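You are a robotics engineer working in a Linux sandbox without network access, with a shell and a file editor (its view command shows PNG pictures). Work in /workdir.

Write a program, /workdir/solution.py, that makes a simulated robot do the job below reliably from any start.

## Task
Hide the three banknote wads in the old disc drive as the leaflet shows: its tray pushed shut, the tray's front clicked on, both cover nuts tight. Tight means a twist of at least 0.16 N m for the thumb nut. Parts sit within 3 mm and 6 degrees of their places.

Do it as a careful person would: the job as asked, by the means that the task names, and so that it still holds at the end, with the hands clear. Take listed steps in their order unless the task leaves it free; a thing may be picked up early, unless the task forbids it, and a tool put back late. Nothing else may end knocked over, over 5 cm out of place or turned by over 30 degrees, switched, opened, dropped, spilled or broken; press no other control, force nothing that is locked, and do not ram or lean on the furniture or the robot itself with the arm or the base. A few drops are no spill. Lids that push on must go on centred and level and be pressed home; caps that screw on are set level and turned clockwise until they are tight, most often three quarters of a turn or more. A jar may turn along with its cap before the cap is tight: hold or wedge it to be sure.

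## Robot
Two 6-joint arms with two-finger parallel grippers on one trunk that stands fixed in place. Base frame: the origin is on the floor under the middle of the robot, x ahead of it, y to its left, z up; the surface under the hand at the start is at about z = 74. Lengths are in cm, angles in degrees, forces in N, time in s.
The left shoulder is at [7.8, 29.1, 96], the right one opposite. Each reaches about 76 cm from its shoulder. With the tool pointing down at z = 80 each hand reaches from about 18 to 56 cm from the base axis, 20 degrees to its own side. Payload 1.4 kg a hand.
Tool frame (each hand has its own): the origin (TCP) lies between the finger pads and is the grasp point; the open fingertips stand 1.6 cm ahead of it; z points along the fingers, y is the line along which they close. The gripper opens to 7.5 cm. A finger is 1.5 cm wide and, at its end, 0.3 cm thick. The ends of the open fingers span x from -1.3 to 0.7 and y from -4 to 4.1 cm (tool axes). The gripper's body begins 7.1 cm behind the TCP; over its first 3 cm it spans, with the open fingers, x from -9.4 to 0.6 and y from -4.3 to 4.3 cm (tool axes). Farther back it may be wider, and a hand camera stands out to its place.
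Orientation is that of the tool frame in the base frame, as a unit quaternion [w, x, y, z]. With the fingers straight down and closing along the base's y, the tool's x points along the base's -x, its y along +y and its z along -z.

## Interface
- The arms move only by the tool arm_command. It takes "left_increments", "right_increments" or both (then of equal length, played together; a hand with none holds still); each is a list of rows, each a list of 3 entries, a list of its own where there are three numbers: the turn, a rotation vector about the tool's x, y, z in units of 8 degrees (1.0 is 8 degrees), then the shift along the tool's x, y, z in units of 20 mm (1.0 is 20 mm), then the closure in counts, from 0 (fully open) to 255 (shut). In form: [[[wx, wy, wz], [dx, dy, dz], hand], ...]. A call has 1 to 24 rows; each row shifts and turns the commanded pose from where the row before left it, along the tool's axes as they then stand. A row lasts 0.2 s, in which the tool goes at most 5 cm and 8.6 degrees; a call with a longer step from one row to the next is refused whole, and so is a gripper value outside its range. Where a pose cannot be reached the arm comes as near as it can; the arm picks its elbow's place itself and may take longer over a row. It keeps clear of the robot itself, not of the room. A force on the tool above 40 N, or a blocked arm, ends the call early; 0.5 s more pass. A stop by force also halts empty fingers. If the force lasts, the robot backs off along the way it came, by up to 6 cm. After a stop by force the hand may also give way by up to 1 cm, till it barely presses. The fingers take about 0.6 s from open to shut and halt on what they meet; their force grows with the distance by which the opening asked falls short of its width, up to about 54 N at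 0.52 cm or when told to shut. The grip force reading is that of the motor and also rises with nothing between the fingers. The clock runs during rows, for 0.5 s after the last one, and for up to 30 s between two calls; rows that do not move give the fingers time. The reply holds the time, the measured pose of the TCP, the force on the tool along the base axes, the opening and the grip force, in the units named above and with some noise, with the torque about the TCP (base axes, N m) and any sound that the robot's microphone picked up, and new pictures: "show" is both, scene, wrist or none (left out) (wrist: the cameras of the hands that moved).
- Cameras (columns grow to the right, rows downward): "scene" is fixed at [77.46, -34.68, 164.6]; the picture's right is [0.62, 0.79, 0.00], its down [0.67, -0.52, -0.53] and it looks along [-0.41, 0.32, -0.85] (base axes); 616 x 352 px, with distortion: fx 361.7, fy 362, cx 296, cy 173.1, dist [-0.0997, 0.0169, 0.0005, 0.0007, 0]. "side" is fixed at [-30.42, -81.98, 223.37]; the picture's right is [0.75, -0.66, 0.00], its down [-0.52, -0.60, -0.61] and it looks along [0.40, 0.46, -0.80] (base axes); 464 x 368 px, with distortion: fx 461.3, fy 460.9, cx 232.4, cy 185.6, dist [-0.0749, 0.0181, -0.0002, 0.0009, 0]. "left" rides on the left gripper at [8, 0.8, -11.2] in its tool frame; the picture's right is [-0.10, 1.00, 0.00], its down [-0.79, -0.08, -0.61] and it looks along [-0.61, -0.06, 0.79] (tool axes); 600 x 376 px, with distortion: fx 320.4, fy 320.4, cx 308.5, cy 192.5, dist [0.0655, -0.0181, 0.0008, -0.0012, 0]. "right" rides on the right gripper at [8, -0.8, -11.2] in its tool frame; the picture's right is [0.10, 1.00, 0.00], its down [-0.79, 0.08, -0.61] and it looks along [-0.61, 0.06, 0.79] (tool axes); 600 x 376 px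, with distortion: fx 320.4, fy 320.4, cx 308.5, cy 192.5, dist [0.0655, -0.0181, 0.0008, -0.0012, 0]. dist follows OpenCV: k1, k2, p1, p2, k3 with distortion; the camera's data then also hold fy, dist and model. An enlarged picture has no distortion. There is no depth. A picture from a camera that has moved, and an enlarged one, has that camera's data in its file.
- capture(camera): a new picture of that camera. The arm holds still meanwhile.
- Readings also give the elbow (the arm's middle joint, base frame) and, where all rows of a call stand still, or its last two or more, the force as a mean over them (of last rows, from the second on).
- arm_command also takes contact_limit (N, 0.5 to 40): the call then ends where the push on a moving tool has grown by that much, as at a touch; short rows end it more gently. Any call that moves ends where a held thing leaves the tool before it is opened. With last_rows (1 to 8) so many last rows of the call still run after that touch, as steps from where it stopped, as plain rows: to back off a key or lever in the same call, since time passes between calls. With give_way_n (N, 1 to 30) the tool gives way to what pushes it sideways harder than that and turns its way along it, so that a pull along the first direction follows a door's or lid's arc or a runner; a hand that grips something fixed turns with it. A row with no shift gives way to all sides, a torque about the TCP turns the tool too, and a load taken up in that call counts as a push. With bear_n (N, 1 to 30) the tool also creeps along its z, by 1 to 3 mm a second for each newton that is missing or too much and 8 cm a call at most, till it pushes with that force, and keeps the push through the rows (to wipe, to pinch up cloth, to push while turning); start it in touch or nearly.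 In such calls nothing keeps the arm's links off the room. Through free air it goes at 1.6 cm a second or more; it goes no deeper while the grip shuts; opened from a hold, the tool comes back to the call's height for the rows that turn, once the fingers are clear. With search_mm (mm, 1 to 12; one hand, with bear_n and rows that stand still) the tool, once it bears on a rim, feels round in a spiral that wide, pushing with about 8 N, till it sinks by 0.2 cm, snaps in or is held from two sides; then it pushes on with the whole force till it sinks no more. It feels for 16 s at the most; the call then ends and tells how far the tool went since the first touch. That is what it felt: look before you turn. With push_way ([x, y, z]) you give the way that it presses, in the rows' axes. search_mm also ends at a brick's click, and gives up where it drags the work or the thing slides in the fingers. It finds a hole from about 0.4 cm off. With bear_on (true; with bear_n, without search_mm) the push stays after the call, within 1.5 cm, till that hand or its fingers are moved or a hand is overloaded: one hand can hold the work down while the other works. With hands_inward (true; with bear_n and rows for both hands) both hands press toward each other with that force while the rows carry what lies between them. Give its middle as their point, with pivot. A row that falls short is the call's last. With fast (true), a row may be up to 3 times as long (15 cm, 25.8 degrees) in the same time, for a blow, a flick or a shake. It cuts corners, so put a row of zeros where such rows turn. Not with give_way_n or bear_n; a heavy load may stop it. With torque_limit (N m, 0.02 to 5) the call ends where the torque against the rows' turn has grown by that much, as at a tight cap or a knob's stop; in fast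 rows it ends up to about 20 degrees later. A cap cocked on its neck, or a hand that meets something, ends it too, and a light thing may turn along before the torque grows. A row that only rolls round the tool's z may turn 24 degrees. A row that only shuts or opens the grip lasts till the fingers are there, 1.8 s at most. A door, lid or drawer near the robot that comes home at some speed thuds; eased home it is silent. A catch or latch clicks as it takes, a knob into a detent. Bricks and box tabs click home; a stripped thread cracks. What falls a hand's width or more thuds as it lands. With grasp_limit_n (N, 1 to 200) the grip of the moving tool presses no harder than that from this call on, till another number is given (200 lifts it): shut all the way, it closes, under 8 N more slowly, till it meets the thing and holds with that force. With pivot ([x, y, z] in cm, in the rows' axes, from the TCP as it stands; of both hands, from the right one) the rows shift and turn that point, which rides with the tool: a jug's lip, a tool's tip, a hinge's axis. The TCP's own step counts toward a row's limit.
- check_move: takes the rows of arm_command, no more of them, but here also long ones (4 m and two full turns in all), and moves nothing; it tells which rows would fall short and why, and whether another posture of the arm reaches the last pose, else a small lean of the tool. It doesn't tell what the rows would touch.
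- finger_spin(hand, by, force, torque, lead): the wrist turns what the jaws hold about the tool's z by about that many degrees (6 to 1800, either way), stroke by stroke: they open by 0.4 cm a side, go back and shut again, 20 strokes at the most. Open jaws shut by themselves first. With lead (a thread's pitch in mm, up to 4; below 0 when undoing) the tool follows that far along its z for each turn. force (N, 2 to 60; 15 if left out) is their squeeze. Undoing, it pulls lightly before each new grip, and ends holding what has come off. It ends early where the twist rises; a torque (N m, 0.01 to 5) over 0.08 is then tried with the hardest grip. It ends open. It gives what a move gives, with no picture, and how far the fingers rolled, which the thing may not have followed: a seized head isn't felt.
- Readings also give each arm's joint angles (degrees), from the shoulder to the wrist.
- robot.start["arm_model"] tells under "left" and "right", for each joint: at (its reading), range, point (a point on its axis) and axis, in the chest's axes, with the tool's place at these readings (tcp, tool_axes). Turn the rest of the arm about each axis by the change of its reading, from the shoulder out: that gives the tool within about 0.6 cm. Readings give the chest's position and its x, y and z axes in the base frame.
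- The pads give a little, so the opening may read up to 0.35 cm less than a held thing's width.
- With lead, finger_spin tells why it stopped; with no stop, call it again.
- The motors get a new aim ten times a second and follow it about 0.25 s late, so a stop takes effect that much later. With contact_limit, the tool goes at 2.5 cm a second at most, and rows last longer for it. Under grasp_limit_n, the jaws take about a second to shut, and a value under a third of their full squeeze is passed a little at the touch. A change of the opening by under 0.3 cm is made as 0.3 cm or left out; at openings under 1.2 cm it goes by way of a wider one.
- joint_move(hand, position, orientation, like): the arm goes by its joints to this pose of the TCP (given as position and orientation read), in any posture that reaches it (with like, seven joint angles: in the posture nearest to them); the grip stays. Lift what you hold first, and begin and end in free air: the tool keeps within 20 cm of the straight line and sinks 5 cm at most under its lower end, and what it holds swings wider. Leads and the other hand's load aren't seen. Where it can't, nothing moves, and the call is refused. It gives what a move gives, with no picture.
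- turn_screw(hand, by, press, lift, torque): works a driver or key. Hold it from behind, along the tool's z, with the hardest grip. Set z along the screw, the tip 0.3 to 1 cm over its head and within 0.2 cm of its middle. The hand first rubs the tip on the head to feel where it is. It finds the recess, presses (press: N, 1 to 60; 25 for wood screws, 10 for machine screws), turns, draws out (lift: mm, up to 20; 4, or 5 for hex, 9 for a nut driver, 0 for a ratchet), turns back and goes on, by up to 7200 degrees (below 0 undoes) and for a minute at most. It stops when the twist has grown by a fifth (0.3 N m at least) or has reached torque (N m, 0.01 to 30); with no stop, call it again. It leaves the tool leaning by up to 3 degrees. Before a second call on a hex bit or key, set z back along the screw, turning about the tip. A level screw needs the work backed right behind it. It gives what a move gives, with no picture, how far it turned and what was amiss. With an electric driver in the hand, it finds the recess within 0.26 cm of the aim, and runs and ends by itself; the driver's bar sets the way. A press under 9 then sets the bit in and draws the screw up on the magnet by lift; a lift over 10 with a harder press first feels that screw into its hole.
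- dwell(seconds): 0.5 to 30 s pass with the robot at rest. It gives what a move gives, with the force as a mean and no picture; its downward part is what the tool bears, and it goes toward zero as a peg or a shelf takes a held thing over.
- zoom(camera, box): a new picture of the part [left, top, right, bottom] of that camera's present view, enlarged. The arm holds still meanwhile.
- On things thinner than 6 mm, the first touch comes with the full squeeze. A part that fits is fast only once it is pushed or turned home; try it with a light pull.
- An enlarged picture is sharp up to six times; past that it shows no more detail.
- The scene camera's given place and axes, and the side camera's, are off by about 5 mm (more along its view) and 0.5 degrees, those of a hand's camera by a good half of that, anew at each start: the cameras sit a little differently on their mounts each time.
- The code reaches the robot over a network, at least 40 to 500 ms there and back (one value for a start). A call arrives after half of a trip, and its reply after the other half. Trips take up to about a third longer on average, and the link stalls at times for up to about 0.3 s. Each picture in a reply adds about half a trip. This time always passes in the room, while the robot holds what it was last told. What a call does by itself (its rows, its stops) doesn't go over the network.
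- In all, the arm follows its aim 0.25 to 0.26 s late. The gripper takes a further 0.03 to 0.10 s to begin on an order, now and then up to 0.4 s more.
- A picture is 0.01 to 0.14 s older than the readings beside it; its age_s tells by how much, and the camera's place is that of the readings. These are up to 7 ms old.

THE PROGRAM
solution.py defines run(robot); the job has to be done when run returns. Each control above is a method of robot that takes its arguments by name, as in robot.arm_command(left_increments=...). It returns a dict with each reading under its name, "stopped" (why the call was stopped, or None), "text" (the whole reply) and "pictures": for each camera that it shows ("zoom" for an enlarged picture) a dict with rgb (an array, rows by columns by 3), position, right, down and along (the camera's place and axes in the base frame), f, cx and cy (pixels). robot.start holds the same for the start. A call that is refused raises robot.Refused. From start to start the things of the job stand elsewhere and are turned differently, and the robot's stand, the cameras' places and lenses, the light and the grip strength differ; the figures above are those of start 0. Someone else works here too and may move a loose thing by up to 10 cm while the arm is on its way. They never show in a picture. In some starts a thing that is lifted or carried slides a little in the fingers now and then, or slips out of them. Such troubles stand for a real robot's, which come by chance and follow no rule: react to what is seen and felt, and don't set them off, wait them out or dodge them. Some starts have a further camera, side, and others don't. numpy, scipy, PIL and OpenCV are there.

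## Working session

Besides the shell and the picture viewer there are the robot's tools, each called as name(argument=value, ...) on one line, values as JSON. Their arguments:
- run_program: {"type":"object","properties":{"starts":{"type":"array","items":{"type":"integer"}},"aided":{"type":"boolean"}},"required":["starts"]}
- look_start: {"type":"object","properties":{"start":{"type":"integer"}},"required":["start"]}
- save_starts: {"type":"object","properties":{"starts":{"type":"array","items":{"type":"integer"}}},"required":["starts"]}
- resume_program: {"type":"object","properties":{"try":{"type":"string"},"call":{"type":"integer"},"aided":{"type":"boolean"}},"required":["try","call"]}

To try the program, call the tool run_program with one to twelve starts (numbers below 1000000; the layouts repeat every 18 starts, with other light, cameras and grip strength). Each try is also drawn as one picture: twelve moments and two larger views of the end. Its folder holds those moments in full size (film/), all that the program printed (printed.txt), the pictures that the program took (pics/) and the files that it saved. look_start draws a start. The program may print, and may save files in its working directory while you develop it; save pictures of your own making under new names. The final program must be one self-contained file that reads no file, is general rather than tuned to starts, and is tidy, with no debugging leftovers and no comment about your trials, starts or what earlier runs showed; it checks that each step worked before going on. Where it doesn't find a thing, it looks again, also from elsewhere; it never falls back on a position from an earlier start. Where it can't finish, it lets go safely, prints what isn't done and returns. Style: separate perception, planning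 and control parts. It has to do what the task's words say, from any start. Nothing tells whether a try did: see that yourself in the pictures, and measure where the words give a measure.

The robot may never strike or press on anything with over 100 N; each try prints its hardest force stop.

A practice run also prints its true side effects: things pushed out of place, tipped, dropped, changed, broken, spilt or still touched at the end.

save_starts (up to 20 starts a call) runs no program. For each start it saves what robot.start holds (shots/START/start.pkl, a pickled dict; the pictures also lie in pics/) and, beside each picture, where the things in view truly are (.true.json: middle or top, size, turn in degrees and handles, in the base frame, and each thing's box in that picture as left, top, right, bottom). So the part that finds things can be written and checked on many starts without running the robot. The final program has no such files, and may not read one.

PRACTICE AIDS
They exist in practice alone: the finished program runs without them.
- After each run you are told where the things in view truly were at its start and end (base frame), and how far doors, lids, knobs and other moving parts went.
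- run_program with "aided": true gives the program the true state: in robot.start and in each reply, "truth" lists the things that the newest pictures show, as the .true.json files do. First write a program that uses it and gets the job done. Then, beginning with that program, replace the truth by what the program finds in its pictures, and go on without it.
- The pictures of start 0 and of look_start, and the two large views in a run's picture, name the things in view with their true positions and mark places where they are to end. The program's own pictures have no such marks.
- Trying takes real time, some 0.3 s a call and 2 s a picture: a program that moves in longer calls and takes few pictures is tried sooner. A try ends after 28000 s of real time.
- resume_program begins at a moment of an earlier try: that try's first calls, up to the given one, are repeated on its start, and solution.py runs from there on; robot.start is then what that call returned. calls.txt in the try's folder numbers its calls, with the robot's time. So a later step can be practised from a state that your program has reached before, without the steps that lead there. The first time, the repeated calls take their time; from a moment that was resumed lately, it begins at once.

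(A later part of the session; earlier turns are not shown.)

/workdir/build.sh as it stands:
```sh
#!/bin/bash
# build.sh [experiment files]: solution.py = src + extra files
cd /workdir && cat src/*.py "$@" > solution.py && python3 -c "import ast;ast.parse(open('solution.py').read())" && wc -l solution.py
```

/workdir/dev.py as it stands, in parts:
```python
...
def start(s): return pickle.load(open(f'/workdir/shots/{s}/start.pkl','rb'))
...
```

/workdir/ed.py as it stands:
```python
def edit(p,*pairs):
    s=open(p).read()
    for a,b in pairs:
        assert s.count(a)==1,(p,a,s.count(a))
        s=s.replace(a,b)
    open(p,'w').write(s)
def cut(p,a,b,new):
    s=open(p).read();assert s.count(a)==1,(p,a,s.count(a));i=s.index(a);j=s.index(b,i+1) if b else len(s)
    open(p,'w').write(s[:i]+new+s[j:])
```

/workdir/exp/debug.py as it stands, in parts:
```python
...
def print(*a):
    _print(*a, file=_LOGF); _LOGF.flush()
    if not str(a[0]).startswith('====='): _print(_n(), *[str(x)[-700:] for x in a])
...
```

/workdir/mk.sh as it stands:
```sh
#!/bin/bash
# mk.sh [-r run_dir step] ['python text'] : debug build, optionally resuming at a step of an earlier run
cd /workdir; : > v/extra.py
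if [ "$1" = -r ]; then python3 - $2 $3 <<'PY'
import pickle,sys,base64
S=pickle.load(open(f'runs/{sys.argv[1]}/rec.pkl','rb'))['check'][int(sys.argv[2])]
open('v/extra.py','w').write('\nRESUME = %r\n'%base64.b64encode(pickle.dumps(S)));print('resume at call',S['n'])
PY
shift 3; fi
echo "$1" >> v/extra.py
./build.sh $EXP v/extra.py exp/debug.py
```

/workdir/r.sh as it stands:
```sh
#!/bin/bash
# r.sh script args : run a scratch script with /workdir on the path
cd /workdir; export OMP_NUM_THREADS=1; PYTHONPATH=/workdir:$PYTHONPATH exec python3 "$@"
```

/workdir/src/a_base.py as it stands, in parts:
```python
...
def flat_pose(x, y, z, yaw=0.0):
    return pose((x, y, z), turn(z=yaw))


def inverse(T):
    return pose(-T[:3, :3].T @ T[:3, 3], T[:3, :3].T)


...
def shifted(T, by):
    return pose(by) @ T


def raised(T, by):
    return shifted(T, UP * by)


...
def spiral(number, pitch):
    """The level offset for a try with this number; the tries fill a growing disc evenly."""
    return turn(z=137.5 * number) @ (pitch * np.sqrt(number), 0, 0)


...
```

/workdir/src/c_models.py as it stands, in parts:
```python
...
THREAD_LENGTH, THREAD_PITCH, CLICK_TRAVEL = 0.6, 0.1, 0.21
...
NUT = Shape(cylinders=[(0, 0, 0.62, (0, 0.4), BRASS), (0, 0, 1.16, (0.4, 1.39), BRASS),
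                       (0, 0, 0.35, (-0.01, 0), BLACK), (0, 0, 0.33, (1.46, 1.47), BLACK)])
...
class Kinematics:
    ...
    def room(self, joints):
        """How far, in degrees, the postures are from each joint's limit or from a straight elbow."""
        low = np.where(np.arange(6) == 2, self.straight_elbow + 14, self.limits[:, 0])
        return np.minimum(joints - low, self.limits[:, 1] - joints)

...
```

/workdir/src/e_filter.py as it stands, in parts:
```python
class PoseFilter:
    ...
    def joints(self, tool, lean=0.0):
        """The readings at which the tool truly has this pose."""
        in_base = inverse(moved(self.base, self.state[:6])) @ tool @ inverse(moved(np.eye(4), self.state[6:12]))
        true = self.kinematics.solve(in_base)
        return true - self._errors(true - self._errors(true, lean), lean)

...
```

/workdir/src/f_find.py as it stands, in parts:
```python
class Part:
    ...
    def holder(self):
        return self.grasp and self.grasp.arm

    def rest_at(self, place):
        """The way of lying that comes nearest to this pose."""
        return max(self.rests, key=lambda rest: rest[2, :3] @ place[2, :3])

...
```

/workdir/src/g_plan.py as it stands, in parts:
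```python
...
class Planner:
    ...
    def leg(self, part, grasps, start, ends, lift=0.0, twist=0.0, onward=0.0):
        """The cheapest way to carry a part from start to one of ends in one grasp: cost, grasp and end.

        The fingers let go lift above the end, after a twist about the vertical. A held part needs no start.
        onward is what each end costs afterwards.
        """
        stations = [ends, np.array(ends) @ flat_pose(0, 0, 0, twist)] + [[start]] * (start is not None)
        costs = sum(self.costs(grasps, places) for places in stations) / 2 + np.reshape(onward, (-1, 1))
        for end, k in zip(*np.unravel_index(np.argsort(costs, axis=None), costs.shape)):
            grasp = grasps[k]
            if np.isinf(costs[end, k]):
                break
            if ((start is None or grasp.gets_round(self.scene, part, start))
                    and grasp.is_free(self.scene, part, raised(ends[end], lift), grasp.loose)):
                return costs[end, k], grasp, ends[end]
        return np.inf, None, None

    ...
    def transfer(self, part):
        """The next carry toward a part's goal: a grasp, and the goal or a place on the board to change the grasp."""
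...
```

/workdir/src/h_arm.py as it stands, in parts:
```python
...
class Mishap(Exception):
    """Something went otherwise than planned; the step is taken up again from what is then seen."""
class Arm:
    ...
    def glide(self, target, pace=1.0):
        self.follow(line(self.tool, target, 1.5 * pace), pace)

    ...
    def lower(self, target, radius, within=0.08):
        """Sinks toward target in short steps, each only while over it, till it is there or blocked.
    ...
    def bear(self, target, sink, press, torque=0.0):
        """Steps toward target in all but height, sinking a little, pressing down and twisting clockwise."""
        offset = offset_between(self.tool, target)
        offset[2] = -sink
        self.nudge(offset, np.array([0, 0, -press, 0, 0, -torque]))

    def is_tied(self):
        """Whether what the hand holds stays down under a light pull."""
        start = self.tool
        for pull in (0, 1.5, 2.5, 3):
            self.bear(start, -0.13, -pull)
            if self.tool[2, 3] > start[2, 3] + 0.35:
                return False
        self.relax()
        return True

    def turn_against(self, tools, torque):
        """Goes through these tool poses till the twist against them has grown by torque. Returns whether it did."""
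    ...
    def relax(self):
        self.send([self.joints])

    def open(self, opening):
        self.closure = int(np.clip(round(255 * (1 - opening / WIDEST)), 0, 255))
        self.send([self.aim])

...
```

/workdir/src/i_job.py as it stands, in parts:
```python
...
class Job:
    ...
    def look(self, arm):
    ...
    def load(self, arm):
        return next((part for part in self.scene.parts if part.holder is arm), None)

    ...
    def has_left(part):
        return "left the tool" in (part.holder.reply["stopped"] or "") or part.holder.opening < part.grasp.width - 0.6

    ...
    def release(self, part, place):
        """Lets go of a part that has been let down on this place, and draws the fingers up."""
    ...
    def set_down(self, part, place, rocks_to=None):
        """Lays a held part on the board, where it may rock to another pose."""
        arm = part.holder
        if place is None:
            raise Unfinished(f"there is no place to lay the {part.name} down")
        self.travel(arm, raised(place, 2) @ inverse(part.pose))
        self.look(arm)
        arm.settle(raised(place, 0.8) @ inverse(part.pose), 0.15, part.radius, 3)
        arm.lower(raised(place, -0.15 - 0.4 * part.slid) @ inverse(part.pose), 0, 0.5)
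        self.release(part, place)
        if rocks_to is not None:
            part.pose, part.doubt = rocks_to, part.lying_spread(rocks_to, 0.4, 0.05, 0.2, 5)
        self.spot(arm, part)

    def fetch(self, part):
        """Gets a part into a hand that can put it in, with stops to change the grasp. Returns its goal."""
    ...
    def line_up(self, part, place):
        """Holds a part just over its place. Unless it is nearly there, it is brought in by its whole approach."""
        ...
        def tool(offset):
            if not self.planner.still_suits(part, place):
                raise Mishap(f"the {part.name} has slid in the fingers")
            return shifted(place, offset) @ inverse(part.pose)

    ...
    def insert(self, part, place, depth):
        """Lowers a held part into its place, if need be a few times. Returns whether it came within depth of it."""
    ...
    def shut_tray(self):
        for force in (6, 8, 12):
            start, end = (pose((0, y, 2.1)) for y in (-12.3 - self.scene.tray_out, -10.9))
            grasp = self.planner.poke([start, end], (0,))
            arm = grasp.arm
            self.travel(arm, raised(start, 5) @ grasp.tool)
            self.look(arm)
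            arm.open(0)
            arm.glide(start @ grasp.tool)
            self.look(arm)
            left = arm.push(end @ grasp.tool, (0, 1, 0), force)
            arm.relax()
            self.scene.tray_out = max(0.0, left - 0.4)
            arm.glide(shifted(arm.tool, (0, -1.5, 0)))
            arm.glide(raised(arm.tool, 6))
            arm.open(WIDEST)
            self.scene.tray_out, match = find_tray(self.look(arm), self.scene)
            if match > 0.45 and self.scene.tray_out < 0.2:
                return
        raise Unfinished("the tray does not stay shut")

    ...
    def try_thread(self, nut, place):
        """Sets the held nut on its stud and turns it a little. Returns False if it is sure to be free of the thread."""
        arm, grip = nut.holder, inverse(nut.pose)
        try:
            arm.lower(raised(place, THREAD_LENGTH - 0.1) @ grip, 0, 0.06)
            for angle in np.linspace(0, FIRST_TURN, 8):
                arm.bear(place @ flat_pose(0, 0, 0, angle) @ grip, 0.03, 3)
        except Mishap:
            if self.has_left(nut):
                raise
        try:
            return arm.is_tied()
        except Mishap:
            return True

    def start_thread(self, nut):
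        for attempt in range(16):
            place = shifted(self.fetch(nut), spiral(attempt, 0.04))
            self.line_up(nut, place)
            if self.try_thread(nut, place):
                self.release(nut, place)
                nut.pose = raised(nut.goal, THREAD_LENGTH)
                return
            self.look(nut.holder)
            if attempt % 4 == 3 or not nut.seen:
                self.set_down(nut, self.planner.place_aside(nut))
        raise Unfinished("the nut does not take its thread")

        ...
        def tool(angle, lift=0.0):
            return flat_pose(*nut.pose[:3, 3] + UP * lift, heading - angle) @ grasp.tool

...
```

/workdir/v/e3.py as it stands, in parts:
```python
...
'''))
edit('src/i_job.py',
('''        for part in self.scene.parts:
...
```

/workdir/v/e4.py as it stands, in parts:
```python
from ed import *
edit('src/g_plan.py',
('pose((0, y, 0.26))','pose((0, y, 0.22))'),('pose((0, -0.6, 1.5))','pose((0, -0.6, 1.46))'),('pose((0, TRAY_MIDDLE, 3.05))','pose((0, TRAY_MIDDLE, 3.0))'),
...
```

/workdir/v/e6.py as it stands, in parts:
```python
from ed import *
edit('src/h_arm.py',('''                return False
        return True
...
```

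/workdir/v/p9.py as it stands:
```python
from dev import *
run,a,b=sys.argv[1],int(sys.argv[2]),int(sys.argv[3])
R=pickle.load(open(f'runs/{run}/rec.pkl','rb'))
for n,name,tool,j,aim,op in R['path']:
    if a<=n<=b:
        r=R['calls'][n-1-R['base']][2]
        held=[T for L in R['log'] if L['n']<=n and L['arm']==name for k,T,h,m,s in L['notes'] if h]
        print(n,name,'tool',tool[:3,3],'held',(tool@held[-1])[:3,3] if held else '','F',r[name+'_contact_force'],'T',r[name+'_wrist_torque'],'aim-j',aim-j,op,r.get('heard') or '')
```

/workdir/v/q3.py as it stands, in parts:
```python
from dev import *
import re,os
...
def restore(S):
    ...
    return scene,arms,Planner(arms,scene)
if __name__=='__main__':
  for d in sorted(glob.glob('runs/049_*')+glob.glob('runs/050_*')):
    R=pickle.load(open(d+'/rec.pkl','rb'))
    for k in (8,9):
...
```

```bash
cd /workdir && cp -r src old/src_ctx19a && PYTHONPATH=. python3 - <<'E'
from ed import edit
edit('src/g_plan.py',('''        stations = [ends, np.array(ends) @ flat_pose(0, 0, 0, twist)] + [[start]] * (start is not None)
        costs = sum(self.costs(grasps, places) for places in stations) / 2 + np.reshape(onward, (-1, 1))
''','''        costs = np.maximum(self.costs(grasps, ends), self.costs(grasps, np.array(ends) @ flat_pose(0, 0, 0, twist)))
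        costs += np.reshape(onward, (-1, 1)) + (0 if start is None else self.costs(grasps, [start]) / 2)
'''))
E
cat > v/q4.py <<'E'
from dev import *
sys.path.insert(0,'v')
exec(open('v/q3.py').read().split("if __name__")[0].replace('from dev import *',''))
for d in sorted(glob.glob('runs/049_*')+glob.glob('runs/050_*')+glob.glob('runs/042_start110')+glob.glob('runs/043_start118')):
    R=pickle.load(open(d+'/rec.pkl','rb'))
    for k in (8,9):
        scene,arms,P=restore(R['check'][k]);nut=scene.parts[k-2]
        for a in arms: a.barred=[]
        if nut.rest_at(nut.pose) is not nut.rests[0]: continue
        g,pl,final=P.transfer(nut)
        if g is None: print(d,k,'none');continue
        rooms=[g.arm.kinematics.room(g.arm.filter.joints(T@g.tool))[2] for T in (pl,pl@flat_pose(0,0,0,-48),nut.pose)]
        print(d[5:],k,g.arm.name,g.pitch,np.round(rooms),final)
E
SRC=old/src_ctx19a ./r.sh v/q4.py > v/o1.txt & ./r.sh v/q4.py > v/o2.txt; wait; paste v/o1.txt v/o2.txt | awk -F'\t' '$1!=$2{printf "%-60s | %s\n",$1,$2}'; wc -l v/o1.txt
```

```text
042_start110 9 right 25 [22. 23. 42.] True                   | 042_start110 9 right 30 [34. 36. 35.] True
043_start118 9 right 35 [19. 24. 55.] True                   | 043_start118 9 right 40 [31. 35. 57.] True
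049_start142 8 right 25 [31. 27. 63.] True                   | 049_start142 8 right 25 [31. 27. 67.] True
049_start143 9 right 35 [18. 22. 36.] True                   | 049_start143 9 right 40 [30. 34. 52.] True
049_start144 8 left 0 [71. 66. 34.] True                     | 049_start144 8 left 0 [66. 65. 34.] True
049_start146 9 right 25 [22. 24. 36.] True                   | 049_start146 9 right 30 [34. 36. 42.] True
050_start152 8 right 5 [36. 25. 45.] True                    | 050_start152 8 right 10 [32. 32. 47.] True
050_start153 8 right 15 [28. 26. 51.] True                   | 050_start153 8 right 15 [28. 26. 48.] True
050_start154 9 right 35 [18. 23. 55.] True                   | 050_start154 9 right 40 [30. 35. 57.] True
050_start157 9 left 25 [25. 21. 40.] True                    | 050_start157 9 left 30 [37. 33. 47.] True
050_start161 9 right 35 [18. 23. 51.] True                   | 050_start161 9 right 40 [31. 35. 44.] True
52 v/o1.txt
```

```bash
cd /workdir && PYTHONPATH=. python3 - <<'E'
from ed import edit
edit('src/h_arm.py',('''        start = self.tool
        for pull in (0, 1.5, 2.5, 3):
            self.bear(start, -0.13, -pull)
            if self.tool[2, 3] > start[2, 3] + 0.35:
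                return False
        self.relax()
        return True
''','''        start = self.tool
        with suppress(Mishap):
            for pull in (0, 1.5, 2.5, 3):
                self.bear(start, -0.13, -pull)
                if self.tool[2, 3] > start[2, 3] + 0.35:
                    return False
            self.relax()
        return True
'''))
edit('src/i_job.py',('''        try:
            return arm.is_tied()
        except Mishap:
            return True

    def start_thread(self, nut):
        for attempt in range(16):
            place = shifted(self.fetch(nut), spiral(attempt, 0.04))
            self.line_up(nut, place)
''','''        return arm.is_tied()

    def has_caught(self, nut):
        """Whether the held nut has taken the thread at a chance touch, so that it must not be carried off."""
        gap = nut.holder.tool @ nut.pose - raised(nut.goal, THREAD_LENGTH)
        return np.linalg.norm(gap[:3, 3]) < 1 and not self.has_left(nut) and nut.holder.is_tied()

    def start_thread(self, nut):
        for attempt in range(16):
            place = shifted(self.fetch(nut), spiral(attempt, 0.04))
            try:
                self.line_up(nut, place)
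            except Mishap:
                if not self.has_caught(nut):
                    raise
'''),('''0, 0.5)
        self.release(part, place)
        if rocks_to''','''0, 0.5)
        arm.relax()
        self.release(part, place)
        if rocks_to'''))
E
sed -n 1,30p src/a_base.py
```

```text
"""Hides three banknote wads in an old disc drive and closes it up, step by step as the leaflet shows.

Parts of this file: geometry, models, perception, planning, control, the job.
Lengths are in cm and angles in degrees. The world frame has its origin on the parts board under the middle of
the drive; y runs from the tray to the studs and z points up.
"""
import itertools

import cv2
import numpy as np
from scipy.spatial import ConvexHull
from scipy.spatial.transform import Rotation


# ======================================================================================================================
# Geometry
# ======================================================================================================================

UP = np.array([0.0, 0.0, 1.0])
DOWN = np.diag([-1.0, 1.0, -1.0])
SIDES = (-1, 1)
CORNERS = list(itertools.product(SIDES, SIDES))


def turn(x=0.0, y=0.0, z=0.0):
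    return cv2.Rodrigues(np.radians([x, y, z]).astype(float))[0]


def turn_vector(R):
    return np.degrees(Rotation.from_matrix(R).as_rotvec())
```

```bash
cd /workdir && PYTHONPATH=. python3 - <<'E'
from ed import edit
edit('src/a_base.py',('import itertools\n','import itertools\nfrom contextlib import suppress\n'))
edit('src/i_job.py',('''                return
            self.look(nut.holder)
            if attempt % 4''','''                return
            nut.holder.glide(raised(nut.holder.tool, 0.8), 0.5)
            self.look(nut.holder)
            if attempt % 4'''))
E
cat > exp/catch.py <<'E'

_line_up = Job.line_up
_tried = set()
def _line_up2(self, part, place):
    _line_up(self, part, place)
    if part.shape is NUT and part not in _tried:
        _tried.add(part); arm, grip = part.holder, inverse(part.pose)
        arm.lower(raised(place, THREAD_LENGTH - 0.1) @ grip, 0, 0.06)
        for angle in (0, -3, -6, -3)[:1 if len(_tried) == 1 else 4]:
            arm.bear(place @ flat_pose(0, 0, 0, angle) @ grip, 0.03, 1.5)
        arm.relax()
        print('TEST mishap', (arm.tool @ part.pose)[:3, 3])
        raise Mishap('test')
Job.line_up = _line_up2
E
EXP=exp/catch.py ./mk.sh -r 050_start161 8
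```

```text
resume at call 410
2540 solution.py
```

resume_program(try="050_start161", call=410)

```text
start 161: the program ran to its end; ended at 1926 s after 908 calls; force stops 0; side effects: none; picture: runs/051_start161/film.png
truly, at the start (base frame, cm): green banknote wad middle [40.6, 23.5, 75.3], turned -90.0 degrees; green banknote wad middle [40.6, 14.5, 75.3], turned -90.0 degrees; dummy circuit card middle [57.3, -40.5, 76.1], turned -90.0 degrees; slim banknote wad middle [42.3, -40.0, 75.8], turned -90.0 degrees; drive cover middle [55.3, 18.2, 76.1], turned -90.0 degrees; tray front middle [39.2, -7.0, 75.6], turned -180.0 degrees; thumb nut middle [39.3, -20.5, 75.5], turned -90.0 degrees; thumb nut middle [37.8, -25.6, 75.5], turned -67.0 degrees; blue parts board middle [49.8, -10.0, 74.8], turned -90.0 degrees; old drive tray middle [53.3, -22.8, 78.0], slid to 12.5 (shut 0.0, open 12.5); old disc drive middle [53.3, -7.0, 77.3], turned -90.0 degrees
truly, at the end (base frame, cm): green banknote wad middle [53.5, -4.4, 75.6], turned -91.0 degrees; green banknote wad middle [53.4, -11.4, 75.6], turned -90.0 degrees; dummy circuit card middle [53.5, -7.6, 76.9], turned -91.0 degrees; slim banknote wad middle [53.5, -10.1, 78.1], turned -91.0 degrees; drive cover middle [53.5, -6.8, 79.1], turned -90.0 degrees; tray front middle [53.5, -17.7, 78.3], turned -90.0 degrees; thumb nut middle [48.3, 1.7, 79.9], turned -23.0 degrees; thumb nut middle [58.7, 1.7, 79.9], turned 27.0 degrees
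truly, parts that move: old drive tray slides from 0 (shut) to 125 (open) mm: 125 at the start, -0 to 125 on the way, 0 at the end
455 TEST mishap [-5.22  8.55  5.08]
458 Starting over: test
461 Starting over: the thumb nut has slid in the fingers
726 TEST mishap [5.33 8.5  5.06]
729 Starting over: test
732 Starting over: the thumb nut has slid in the fingers
1318 end 1318 cpu 69 MB 283
```

```bash
cd /workdir && cut -c1-220 runs/051_start161/log.txt | grep -v "turn_against\|shut \|settle.*0.12 1 4" | sed -n 1,110p; ./r.sh v/p9.py 051_start161 448 475 | cut -c1-200
```

```text
===== 8 first nut tight call 410 cpu 1
 410  screw_on thumb nut
 410    start_thread thumb nut
 410      fetch thumb nut
 410        transfer thumb nut -> (<right p20 h-60 w2.3> [-5.20 8.70 4.38 y90.0 t0.0] True) (0) 
 410        pick thumb nut <right p20 h-60 w2.3>
 414          look right 0.79 [-0.   -0.07 -0.02 -0.05 -0.01 -0.18] front:0.89/45 cover:0.94/35 nut:0.84/30[-14.07 -13.51 -0.02 y0.0 t0.0] nut:0.83/25
 414          round_up_strays 
 414          round_up_strays  -> False (0) 
 416          look right 0.80 [-0.01  0.01 -0.04 -0.01  0.06 -0.03] front:0.83/50 cover:0.92/33 nut:0.87/33[-14.09 -13.52 -0.02 y0.0 t0.0] nut:0.81/19
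 416          round_up_strays 
 416          round_up_strays  -> False (0) 
 418          settle [-14.28 -13.20 3.78 y-60.0 t160.0] 0.15 -> None (1) [-0.09 -0.12 -0.03 -0.42  0.13  0.02]
 420          look right 0.75 [ 0.01  0.   -0.01 -0.04  0.05  0.02] front:0.80/46 cover:0.92/29 nut:0.87/34[-14.08 -13.51 -0.02 y0.0 t0.0] nut:0.75/10
 420          round_up_strays 
 420          round_up_strays  -> False (0) 
 421          settle [-14.27 -13.18 1.99 y-60.0 t160.0] 0.09 2.00 -> None (1) [-0.04 -0.05  0.06 -0.08 -0.11 -0.03]
 424          look right 0.81 [ 0.02 -0.09  0.02 -0.1  -0.1  -0.17] front:0.85/51 cover:0.93/34 nut*:0.88/23[-13.68 -13.30 2.54 y0.1 t0.8] nut:0.83/27
 424        pick  -> True (14) 
 424      fetch  -> [-5.20 8.70 4.38 y90.0 t0.0] (14) 
 424      line_up thumb nut [-5.20 8.70 4.38 y90.0 t0.0]
 426        look right 0.70 [ 0.07 -0.09 -0.07 -0.13 -0.05 -0.13] cover:0.82/83 nut*:0.88/23[-5.18 8.74 7.68 y90.2 t0.3]
 428        settle [-5.50 8.54 8.52 y30.0 t160.6] 0.15 1.16 3 -> None (2) [ 0.01  0.15  0.11  0.27 -0.11 -0.21]
 429        look right 0.70 [-0.04  0.04 -0.01 -0.01  0.02  0.06] cover:0.83/75 nut*:0.89/23[-5.18 8.75 6.74 y90.2 t0.1]
 431        settle [-5.49 8.54 7.56 y30.0 t160.7] 0.15 1.16 3 -> None (2) [-0.02  0.09 -0.09  0.23 -0.33  0.04]
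 432        look right 0.71 [-0.06  0.07  0.    0.03  0.04  0.06] cover:0.85/70 nut*:0.83/23[-5.22 8.64 5.72 y90.0 t0.4]
 453        lower [-5.49 8.55 6.81 y30.0 t160.8] 0 0.06 -> 0.21 (21) [ 0.13 -0.14 -0.21  0.29 -0.82 -0.15]
TEST mishap [-5.22  8.55  5.08]
 455      has_caught thumb nut
 458        is_tied  -> False (3) 
 458      has_caught  -> False (3) 
Starting over: test
 458  regroup 
===== 8 first nut tight call 459 cpu 4
 459  screw_on thumb nut
 459    start_thread thumb nut
 459      fetch thumb nut
 459      fetch  -> [-5.20 8.70 4.38 y90.0 t0.0] (0) 
 459      line_up thumb nut [-5.20 8.70 4.38 y90.0 t0.0]
 461        look right 0.71 [-0.   -0.02 -0.   -0.01  0.03 -0.03] cover:0.84/78 nut*:0.90/24[-5.31 8.55 7.57 y89.8 t7.3]
 461      has_caught thumb nut
 461      has_caught  -> False (0) 
Starting over: the thumb nut has slid in the fingers
 461  regroup 
===== 8 first nut tight call 462 cpu 5
 462  screw_on thumb nut
 462    start_thread thumb nut
 462      fetch thumb nut
 462        place_aside thumb nut -> [-13.00 -25.00 0.01 y-30.0 t0.0] (0) 
 462        set_down thumb nut [-13.00 -25.00 0.01 y-30.0 t0.0]
 465          look right 0.71 [-0.01  0.01 -0.04  0.07  0.05 -0.12] nut*:0.90/24[-13.02 -24.85 1.67 y-30.5 t1.0] nut:0.66/25
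 467          settle [-12.99 -24.94 2.76 y-90.0 t168.0] 0.15 1.16 3 -> None (2) [ 0.03  0.03  0.05 -0.01 -0.24  0.21]
 475          lower [-12.99 -24.94 1.81 y-90.0 t168.0] 0 0.50 -> 0.13 (8) [-0.   -0.18 -0.13 -0.2  -0.5  -0.13]
 476          release thumb nut [-13.00 -25.00 0.01 y-30.0 t0.0]
 479          look right 0.78 [-0.01  0.01 -0.03  0.06  0.03 -0.02] nut:0.90/33[-13.01 -24.91 0.04 y-29.9 t0.6] nut:0.69/12
 479        transfer thumb nut -> (<right p20 h-60 w2.3> [-5.20 8.70 4.38 y90.0 t0.0] True) (0) 
 479        pick thumb nut <right p20 h-60 w2.3>
 482          look right 0.78 [ 0.03 -0.02  0.02 -0.03 -0.1  -0.04] nut:0.90/30[-13.00 -24.90 0.04 y-29.9 t0.6]
 482          round_up_strays 
 482          round_up_strays  -> False (0) 
 484          look right 0.79 [-0.01  0.04 -0.01  0.08  0.01  0.05] nut:0.91/33[-13.02 -24.91 0.05 y-29.9 t0.5] nut:0.88/33
 484          round_up_strays 
 484          round_up_strays  -> False (0) 
 485          settle [-13.00 -24.54 3.86 y-89.9 t160.2] 0.15 -> None (0) [ 0.02 -0.12 -0.11 -0.31 -0.3  -0.15]
 487          look right 0.74 [ 0.   -0.   -0.01  0.01 -0.02  0.  ] nut:0.90/34[-13.02 -24.90 0.05 y-29.9 t0.5] nut:0.78/43
 487          round_up_strays 
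 487          round_up_strays  -> False (0) 
 489          settle [-13.00 -24.53 2.06 y-89.9 t160.1] 0.09 2.00 -> None (2) [ 0.08 -0.   -0.02 -0.04 -0.17  0.03]
 492          look right 0.70 [-0.01 -0.02 -0.01 -0.01  0.02 -0.04] nut*:0.76/23[-12.89 -24.88 2.63 y-29.9 t0.6] nut:0.63/21
 492        pick  -> True (13) 
 492      fetch  -> [-5.20 8.70 4.38 y90.0 t0.0] (30) 
 492      line_up thumb nut [-5.20 8.70 4.38 y90.0 t0.0]
 495        look right 0.71 [ 0.02 -0.1  -0.11 -0.18  0.04 -0.06] cover:0.85/84 nut*:0.89/23[-5.02 8.82 7.51 y90.1 t0.6]
 498        settle [-5.54 8.52 8.59 y30.0 t160.1] 0.15 1.16 3 -> None (3) [ 0.12  0.32  0.17  0.52 -0.41  0.03]
 499        look right 0.72 [-0.07  0.06 -0.    0.02  0.05  0.08] cover:0.85/78 nut*:0.90/23[-5.43 8.44 6.29 y90.1 t0.6]
 502        settle [-5.53 8.53 7.64 y30.0 t160.1] 0.15 1.16 3 -> None (3) [ 0.15  0.04  0.09  0.1  -0.13 -0.18]
 503        look right 0.73 [ 0.04 -0.01  0.02 -0.05 -0.09 -0.01] cover:0.85/71 nut*:0.88/23[-5.31 8.63 5.55 y90.2 t0.1]
 506        settle [-5.53 8.53 7.64 y30.0 t160.1] 0.06 1.16 -> None (3) [ 0.05  0.04  0.05  0.13 -0.03  0.01]
 507        look right 0.71 [-0.01  0.05  0.03  0.06 -0.03  0.03] cover:0.84/71 nut*:0.87/23[-5.11 8.73 5.61 y89.9 t0.3]
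 508        settle [-5.53 8.53 7.64 y30.0 t160.2] 0.06 1.16 -> None (1) [-0.04 -0.04 -0.   -0.22  0.2   0.07]
 509        look right 0.73 [-0.01  0.   -0.01  0.03  0.02 -0.03] cover:0.86/71 nut*:0.85/23[-5.18 8.72 5.60 y89.9 t0.2]
 509      try_thread thumb nut [-5.20 8.70 4.38 y90.0 t0.0]
 523        lower [-5.53 8.53 6.89 y30.0 t160.2] 0 0.06 -> 0.20 (14) [ 0.12 -0.07 -0.2  -0.03 -0.29  0.01]
 536        is_tied  -> True (5) 
 536      try_thread  -> True (27) 
 536      release thumb nut [-5.20 8.70 4.38 y90.0 t0.0]
 538    run_down thumb nut
 538      stroke thumb nut -> (<left p25 h-0 w2.3> 30 130) (0) 
 542      look left 0.78 [-0.24 -0.07  0.    0.05  0.06 -0.  ] cover:0.88/80 nut:0.84/32[-5.27 8.66 4.94 y0.0 t0.3]
 545      settle [-5.67 8.43 8.54 y30.0 t155.0] 0.15 1 3 -> None (3) [ 0.17 -0.15  0.13 -0.26 -0.11  0.08]
 547      look left 0.79 [-0.04 -0.05 -0.04  0.06  0.11 -0.08] cover:0.86/79 nut:0.80/37[-5.31 8.66 4.96 y0.0 t0.6]
 555      look left 0.78 [ 0.09  0.05  0.06 -0.08 -0.11  0.09] cover:0.87/76 nut:0.87/35[-5.35 8.61 4.94 y0.0 t0.8]
 562      look left 0.80 [ 0.01  0.    0.01 -0.02 -0.01 -0.01] cover:0.86/77 nut:0.89/34[-5.38 8.61 4.91 y0.0 t0.9]
 571      look left 0.79 [-0.01  0.   -0.01  0.01  0.02 -0.02] cover:0.87/80 nut:0.89/34[-5.39 8.61 4.90 y0.0 t0.9]
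 580      look left 0.79 [-0.01  0.   -0.01  0.01  0.03  0.01] cover:0.86/79 nut:0.90/34[-5.41 8.62 4.88 y0.0 t0.9]
 586      look left 0.76 [-0.04 -0.06 -0.02  0.01  0.03 -0.1 ] cover:0.85/78 nut:0.84/34[-5.43 8.69 4.86 y0.0 t0.9]
 593      look left 0.78 [ 0.06  0.03  0.02 -0.03 -0.09  0.08] cover:0.85/78 nut:0.84/34[-5.42 8.63 4.83 y0.0 t0.9]
 599      look left 0.80 [ 0.01 -0.02 -0.01 -0.01 -0.   -0.  ] cover:0.89/77 nut:0.91/34[-5.44 8.65 4.80 y0.0 t0.9]
 607      look left 0.80 [-0.03  0.03 -0.02  0.04  0.08  0.01] cover:0.90/76 nut:0.88/34[-5.43 8.61 4.76 y0.0 t0.9]
 614      look left 0.80 [ 0.01  0.01  0.01 -0.03 -0.01  0.02] cover:0.91/75 nut:0.88/34[-5.44 8.59 4.72 y0.0 t0.9]
 621      look left 0.81 [ 0.01  0.01  0.   -0.02  0.    0.02] cover:0.92/77 nut:0.91/34[-5.45 8.59 4.70 y0.0 t0.9]
 627      look left 0.81 [ 0.   -0.    0.01  0.03 -0.02 -0.01] cover:0.91/76 nut:0.91/34[-5.45 8.60 4.67 y0.0 t0.9]
 636      look left 0.81 [ 0.01  0.01 -0.   -0.01  0.01  0.02] cover:0.92/76 nut:0.89/34[-5.46 8.59 4.64 y0.0 t0.9]
 643      look left 0.81 [-0.03  0.02 -0.02  0.06  0.05 -0.01] cover:0.92/76 nut:0.90/34[-5.46 8.58 4.61 y0.0 t0.9]
 651      look left 0.81 [ 0.01  0.01  0.   -0.02  0.01  0.03] cover:0.92/77 nut:0.91/34[-5.46 8.58 4.57 y0.0 t0.9]
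 658      look left 0.80 [-0.    0.02  0.01 -0.01  0.01  0.04] cover:0.92/79 nut:0.91/34[-5.46 8.56 4.54 y0.0 t0.9]
 666      look left 0.80 [-0.03 -0.01 -0.01  0.01  0.02 -0.05] cover:0.91/75 nut:0.91/34[-5.45 8.56 4.50 y0.0 t0.9]
 668        STOPPED stopped in row 17 (left hand): the torque grew by the amount asked; the commanded pose is now the measured one
 672      look left 0.80 [0.   0.03 0.   0.03 0.01 0.02] cover:0.92/73 nut:0.91/34[-5.46 8.54 4.47 y0.0 t0.9]
 687      wring [-5.46  8.54  4.47] 0.36 -> 0.36 (14) twist 0.37
448 right tool [-5.51  8.44  7.03] held [-5.23  8.58  5.1 ] F [-1.6, 0.7, -1.4] T [-0.03, 0.04, 0.0] aim-j [-0.14 -0.46  0.29 -0.56  0.24 -0.1 ] 2.2 
449 right tool [-5.59  8.59  7.03] held [-5.31  8.73  5.1 ] F [0.7, -0.4, 2.5] T [-0.04, 0.1, -0.02] aim-j [ 0.01  1.02  0.45 -0.81 -0.03  0.12] 2.2 
450 right tool [-5.49  8.42  6.97] held [-5.22  8.55  5.04] F [-5.0, -2.0, 1.7] T [0.02, 0.05, -0.03] aim-j [-0.24  1.1   0.58 -1.06  0.68 -0.16] 2.2 
451 right tool [-5.6   8.62  7.02] held [-5.33  8.76  5.09] F [-1.6, -1.6, 3.2] T [-0.05, 0.1, 0.03] aim-j [ 0.08  1.06  0.95 -1.47 -0.39  0.24] 2.2 
452 right tool [-5.47  8.38  6.98] held [-5.21  8.52  5.04] F [-5.7, -3.1, 2.4] T [-0.05, 0.05, -0.05] aim-j [-0.22  1.25  0.95 -1.38  0.94 -0.26] 2.2 
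453 right tool [-5.62  8.69  7.02] held [-5.36  8.83  5.09] F [2.3, 0.4, 3.7] T [-0.04, 0.1, -0.01] aim-j [ 0.17  1.4   0.99 -1.31 -0.51  0.37] 2.2 
454 right tool [-5.44  8.42  7.03] held [-5.17  8.55  5.09] F [3.4, 2.9, 0.6] T [-0.04, 0.07, -0.03] aim-j [-0.06 -0.33  1.22 -0.82  0.37 -0.12] 2.2 
455 right tool [-5.48  8.42  7.01] held [-5.22  8.55  5.08] F [-4.0, -3.2, -1.5] T [-0.01, -0.01, -0.02] aim-j [ 0.06 -0.03 -0.03 -0.06  0.32 -0.  ] 2.2 
456 right tool [-5.51  8.46  7.05] held [-5.25  8.6   5.11] F [-1.8, -1.3, -1.9] T [0.04, 0.01, -0.01] aim-j [-0.07 -1.06  0.34 -0.07 -0.13 -0.05] 2.2 
457 right tool [-5.44  8.49  7.34] held [-5.17  8.63  5.4 ] F [1.0, 0.7, -1.7] T [0.03, -0.04, -0.01] aim-j [-0.15 -1.25 -0.19  0.07 -0.12 -0.04] 2.2 
458 right tool [-5.21  8.58  8.09] held [-4.94  8.73  6.16] F [3.5, 2.5, -1.8] T [-0.03, -0.03, 0.01] aim-j [-0.04 -1.62  0.66 -0.45 -0.03  0.09] 2.2 
459 right tool [-5.28  8.53 10.81] held [-5.01  8.68  8.87] F [-0.8, -0.8, -2.2] T [0.04, -0.02, -0.01] aim-j [-0.03 -0.67 -1.27  0.82 -0.05 -0.01] 2.2 
460 right tool [-5.58  8.43  9.45] held [-5.3   8.58  7.52] F [0.8, 1.8, -0.9] T [-0.02, 0.02, 0.0] aim-j [ 0.17 -0.86  0.67 -0.73  0.22  0.03] 2.2 
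461 right tool [-5.57  8.43  9.49] held [-5.31  8.57  7.57] F [1.0, 0.8, -0.8] T [-0.02, 0.0, -0.02] aim-j [ 0.11 -0.41  0.34 -0.46  0.11  0.04] 2.2 
462 right tool [-5.48  8.26 10.88] held [-5.22  8.4   8.96] F [-3.3, -1.6, -1.2] T [0.07, -0.03, 0.01] aim-j [ 0.16 -0.89 -0.68  0.43  0.13  0.04] 2.2 
464 right tool [-13.03 -24.85   3.65] held [-13.04 -24.89   1.71] F [0.7, -0.8, 0.1] T [0.05, 0.03, -0.03] aim-j [-0.26  0.34  0.49 -0.02  0.59 -0.1 ] 2.17 
465 right tool [-13.   -24.83   3.66] held [-13.01 -24.86   1.71] F [-0.3, -0.2, -0.2] T [0.0, 0.03, -0.01] aim-j [-0.15  0.24  0.27  0.02  0.37  0.17] 2.17 
466 right tool [-12.9  -24.72   2.79] held [-12.91 -24.77   0.84] F [-0.9, 0.5, 0.7] T [0.02, 0.0, -0.02] aim-j [ 0.07  0.57  0.69 -0.21  0.78 -0.32] 2.17 
467 right tool [-13.02 -24.97   2.71] held [-13.04 -25.03   0.76] F [-0.8, 0.7, -0.9] T [0.03, -0.03, -0.01] aim-j [-0.12 -0.64  0.34 -0.03  0.43  0.21] 2.17 
468 right tool [-12.92 -24.84   2.48] held [-12.93 -24.9    0.54] F [-1.5, 1.0, 0.2] T [0.01, 0.03, -0.01] aim-j [-0.06  0.8   0.29 -0.36  0.01 -0.23] 2.17 
469 right tool [-13.06 -24.86   2.07] held [-13.09 -24.92   0.12] F [-2.0, -0.5, 0.3] T [0.01, -0.01, -0.01] aim-j [-0.24  0.55  0.51 -0.57  0.44  0.18] 2.17 
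470 right tool [-13.02 -24.92   1.94] held [-13.04 -24.98  -0.01] F [-2.0, 0.1, 3.3] T [0.01, 0.03, -0.06] aim-j [-0.1   1.01  0.57 -0.83  0.39 -0.21] 2.17 
471 right tool [-12.96 -24.85   1.95] held [-12.98 -24.91   0.  ] F [1.0, -1.1, 4.6] T [-0.01, 0.02, 0.02] aim-j [-0.1   1.06  0.54 -0.82  0.3   0.18] 2.17 
472 right tool [-13.02 -25.04   1.94] held [-13.05 -25.1   -0.  ] F [-1.7, 0.9, 3.0] T [-0.02, 0.06, -0.02] aim-j [-0.15  1.16  0.7  -0.86  0.84  0.13] 2.17 
473 right tool [-12.97 -24.81   1.92] held [-13.   -24.86  -0.02] F [-1.4, -0.7, 4.2] T [-0.02, 0.0, -0.01] aim-j [ 0.1   1.15  0.75 -0.87 -0.28  0.4 ] 2.17 
474 right tool [-12.99 -25.03   1.92] held [-13.02 -25.1   -0.03] F [-1.5, 0.8, 4.4] T [0.0, 0.0, -0.01] aim-j [-0.08  1.32  0.76 -0.76  1.16  0.23] 2.17 
475 right tool [-12.99 -24.76   1.93] held [-13.01 -24.81  -0.01] F [0.0, -1.6, 6.3] T [-0.01, 0.0, -0.04] aim-j [-0.05  1.39  0.83 -0.89 -0.24 -0.32] 2.17 
```

```bash
cd /workdir && sed -i 's/for angle in (0, -3, -6, -3)\[:1 if len(_tried) == 1 else 4\]:/for angle in np.linspace(0, -12 if len(_tried) == 1 else -24, 5):/; s/0.03, 1.5)/0.03, 3)/' exp/catch.py && EXP=exp/catch.py ./mk.sh -r 050_start161 8
```

```text
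resume at call 410
2540 solution.py
```

resume_program(try="050_start161", call=410)

```text
start 161: the program ran to its end; ended at 1645 s after 675 calls; force stops 0; side effects: none; picture: runs/052_start161/film.png
truly, at the start (base frame, cm): green banknote wad middle [40.6, 23.5, 75.3], turned -90.0 degrees; green banknote wad middle [40.6, 14.5, 75.3], turned -90.0 degrees; dummy circuit card middle [57.3, -40.5, 76.1], turned -90.0 degrees; slim banknote wad middle [42.3, -40.0, 75.8], turned -90.0 degrees; drive cover middle [55.3, 18.2, 76.1], turned -90.0 degrees; tray front middle [39.2, -7.0, 75.6], turned -180.0 degrees; thumb nut middle [39.3, -20.5, 75.5], turned -90.0 degrees; thumb nut middle [37.8, -25.6, 75.5], turned -67.0 degrees; blue parts board middle [49.8, -10.0, 74.8], turned -90.0 degrees; old drive tray middle [53.3, -22.8, 78.0], slid to 12.5 (shut 0.0, open 12.5); old disc drive middle [53.3, -7.0, 77.3], turned -90.0 degrees
truly, at the end (base frame, cm): drive cover middle [53.5, -6.8, 79.1], turned -90.0 degrees; tray front middle [53.5, -17.7, 78.3], turned -90.0 degrees; thumb nut middle [48.3, 1.7, 79.9], turned -41.0 degrees; thumb nut middle [58.7, 1.7, 79.9], turned 24.0 degrees
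truly, parts that move: old drive tray slides from 0 (shut) to 125 (open) mm: 125 at the start, 125 to 125 on the way, 125 at the end
449 TEST mishap [-5.32  8.7   5.05]
732 TEST mishap [5.36 8.95 5.11]
734 Starting over: test
1085 end 1085 cpu 28 MB 209
```

```bash
cd /workdir && grep -A8 "TEST" runs/052_start161/log.txt | cut -c1-200; grep "wring" runs/052_start161/log.txt
```

```text
TEST mishap [-5.32  8.7   5.05]
 449      has_caught thumb nut
 454        is_tied  -> True (5) 
 454      has_caught  -> True (5) 
 454      try_thread thumb nut [-5.20 8.70 4.38 y90.0 t0.0]
 459        lower [-5.48 8.55 6.81 y30.0 t161.1] 0 0.06 -> 0.14 (5) [ 0.04 -0.03 -0.14  0.04 -0.18  0.04]
 472        is_tied  -> True (5) 
 472      try_thread  -> True (18) 
 472      release thumb nut [-5.20 8.70 4.38 y90.0 t0.0]
--
TEST mishap [5.36 8.95 5.11]
 732      has_caught thumb nut
 734        is_tied  -> False (2) 
 734      has_caught  -> False (2) 
Starting over: test
 734  regroup 
===== 9 second nut tight call 735 cpu 19
 735  screw_on thumb nut
 735    start_thread thumb nut
 636      wring [-5.47  8.55  4.48] 0.36 -> 0.16 (19) twist 0.29
 662      wring [-5.45  8.54  4.48] 0.36 -> 0.38 (14) twist 0.39
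1081      wring [4.95 8.61 4.43] 0.36 -> 0.36 (18) twist 0.35
```

```bash
cd /workdir && cp -r src old/src_ctx19b && ./mk.sh
```

```text
2524 solution.py
```

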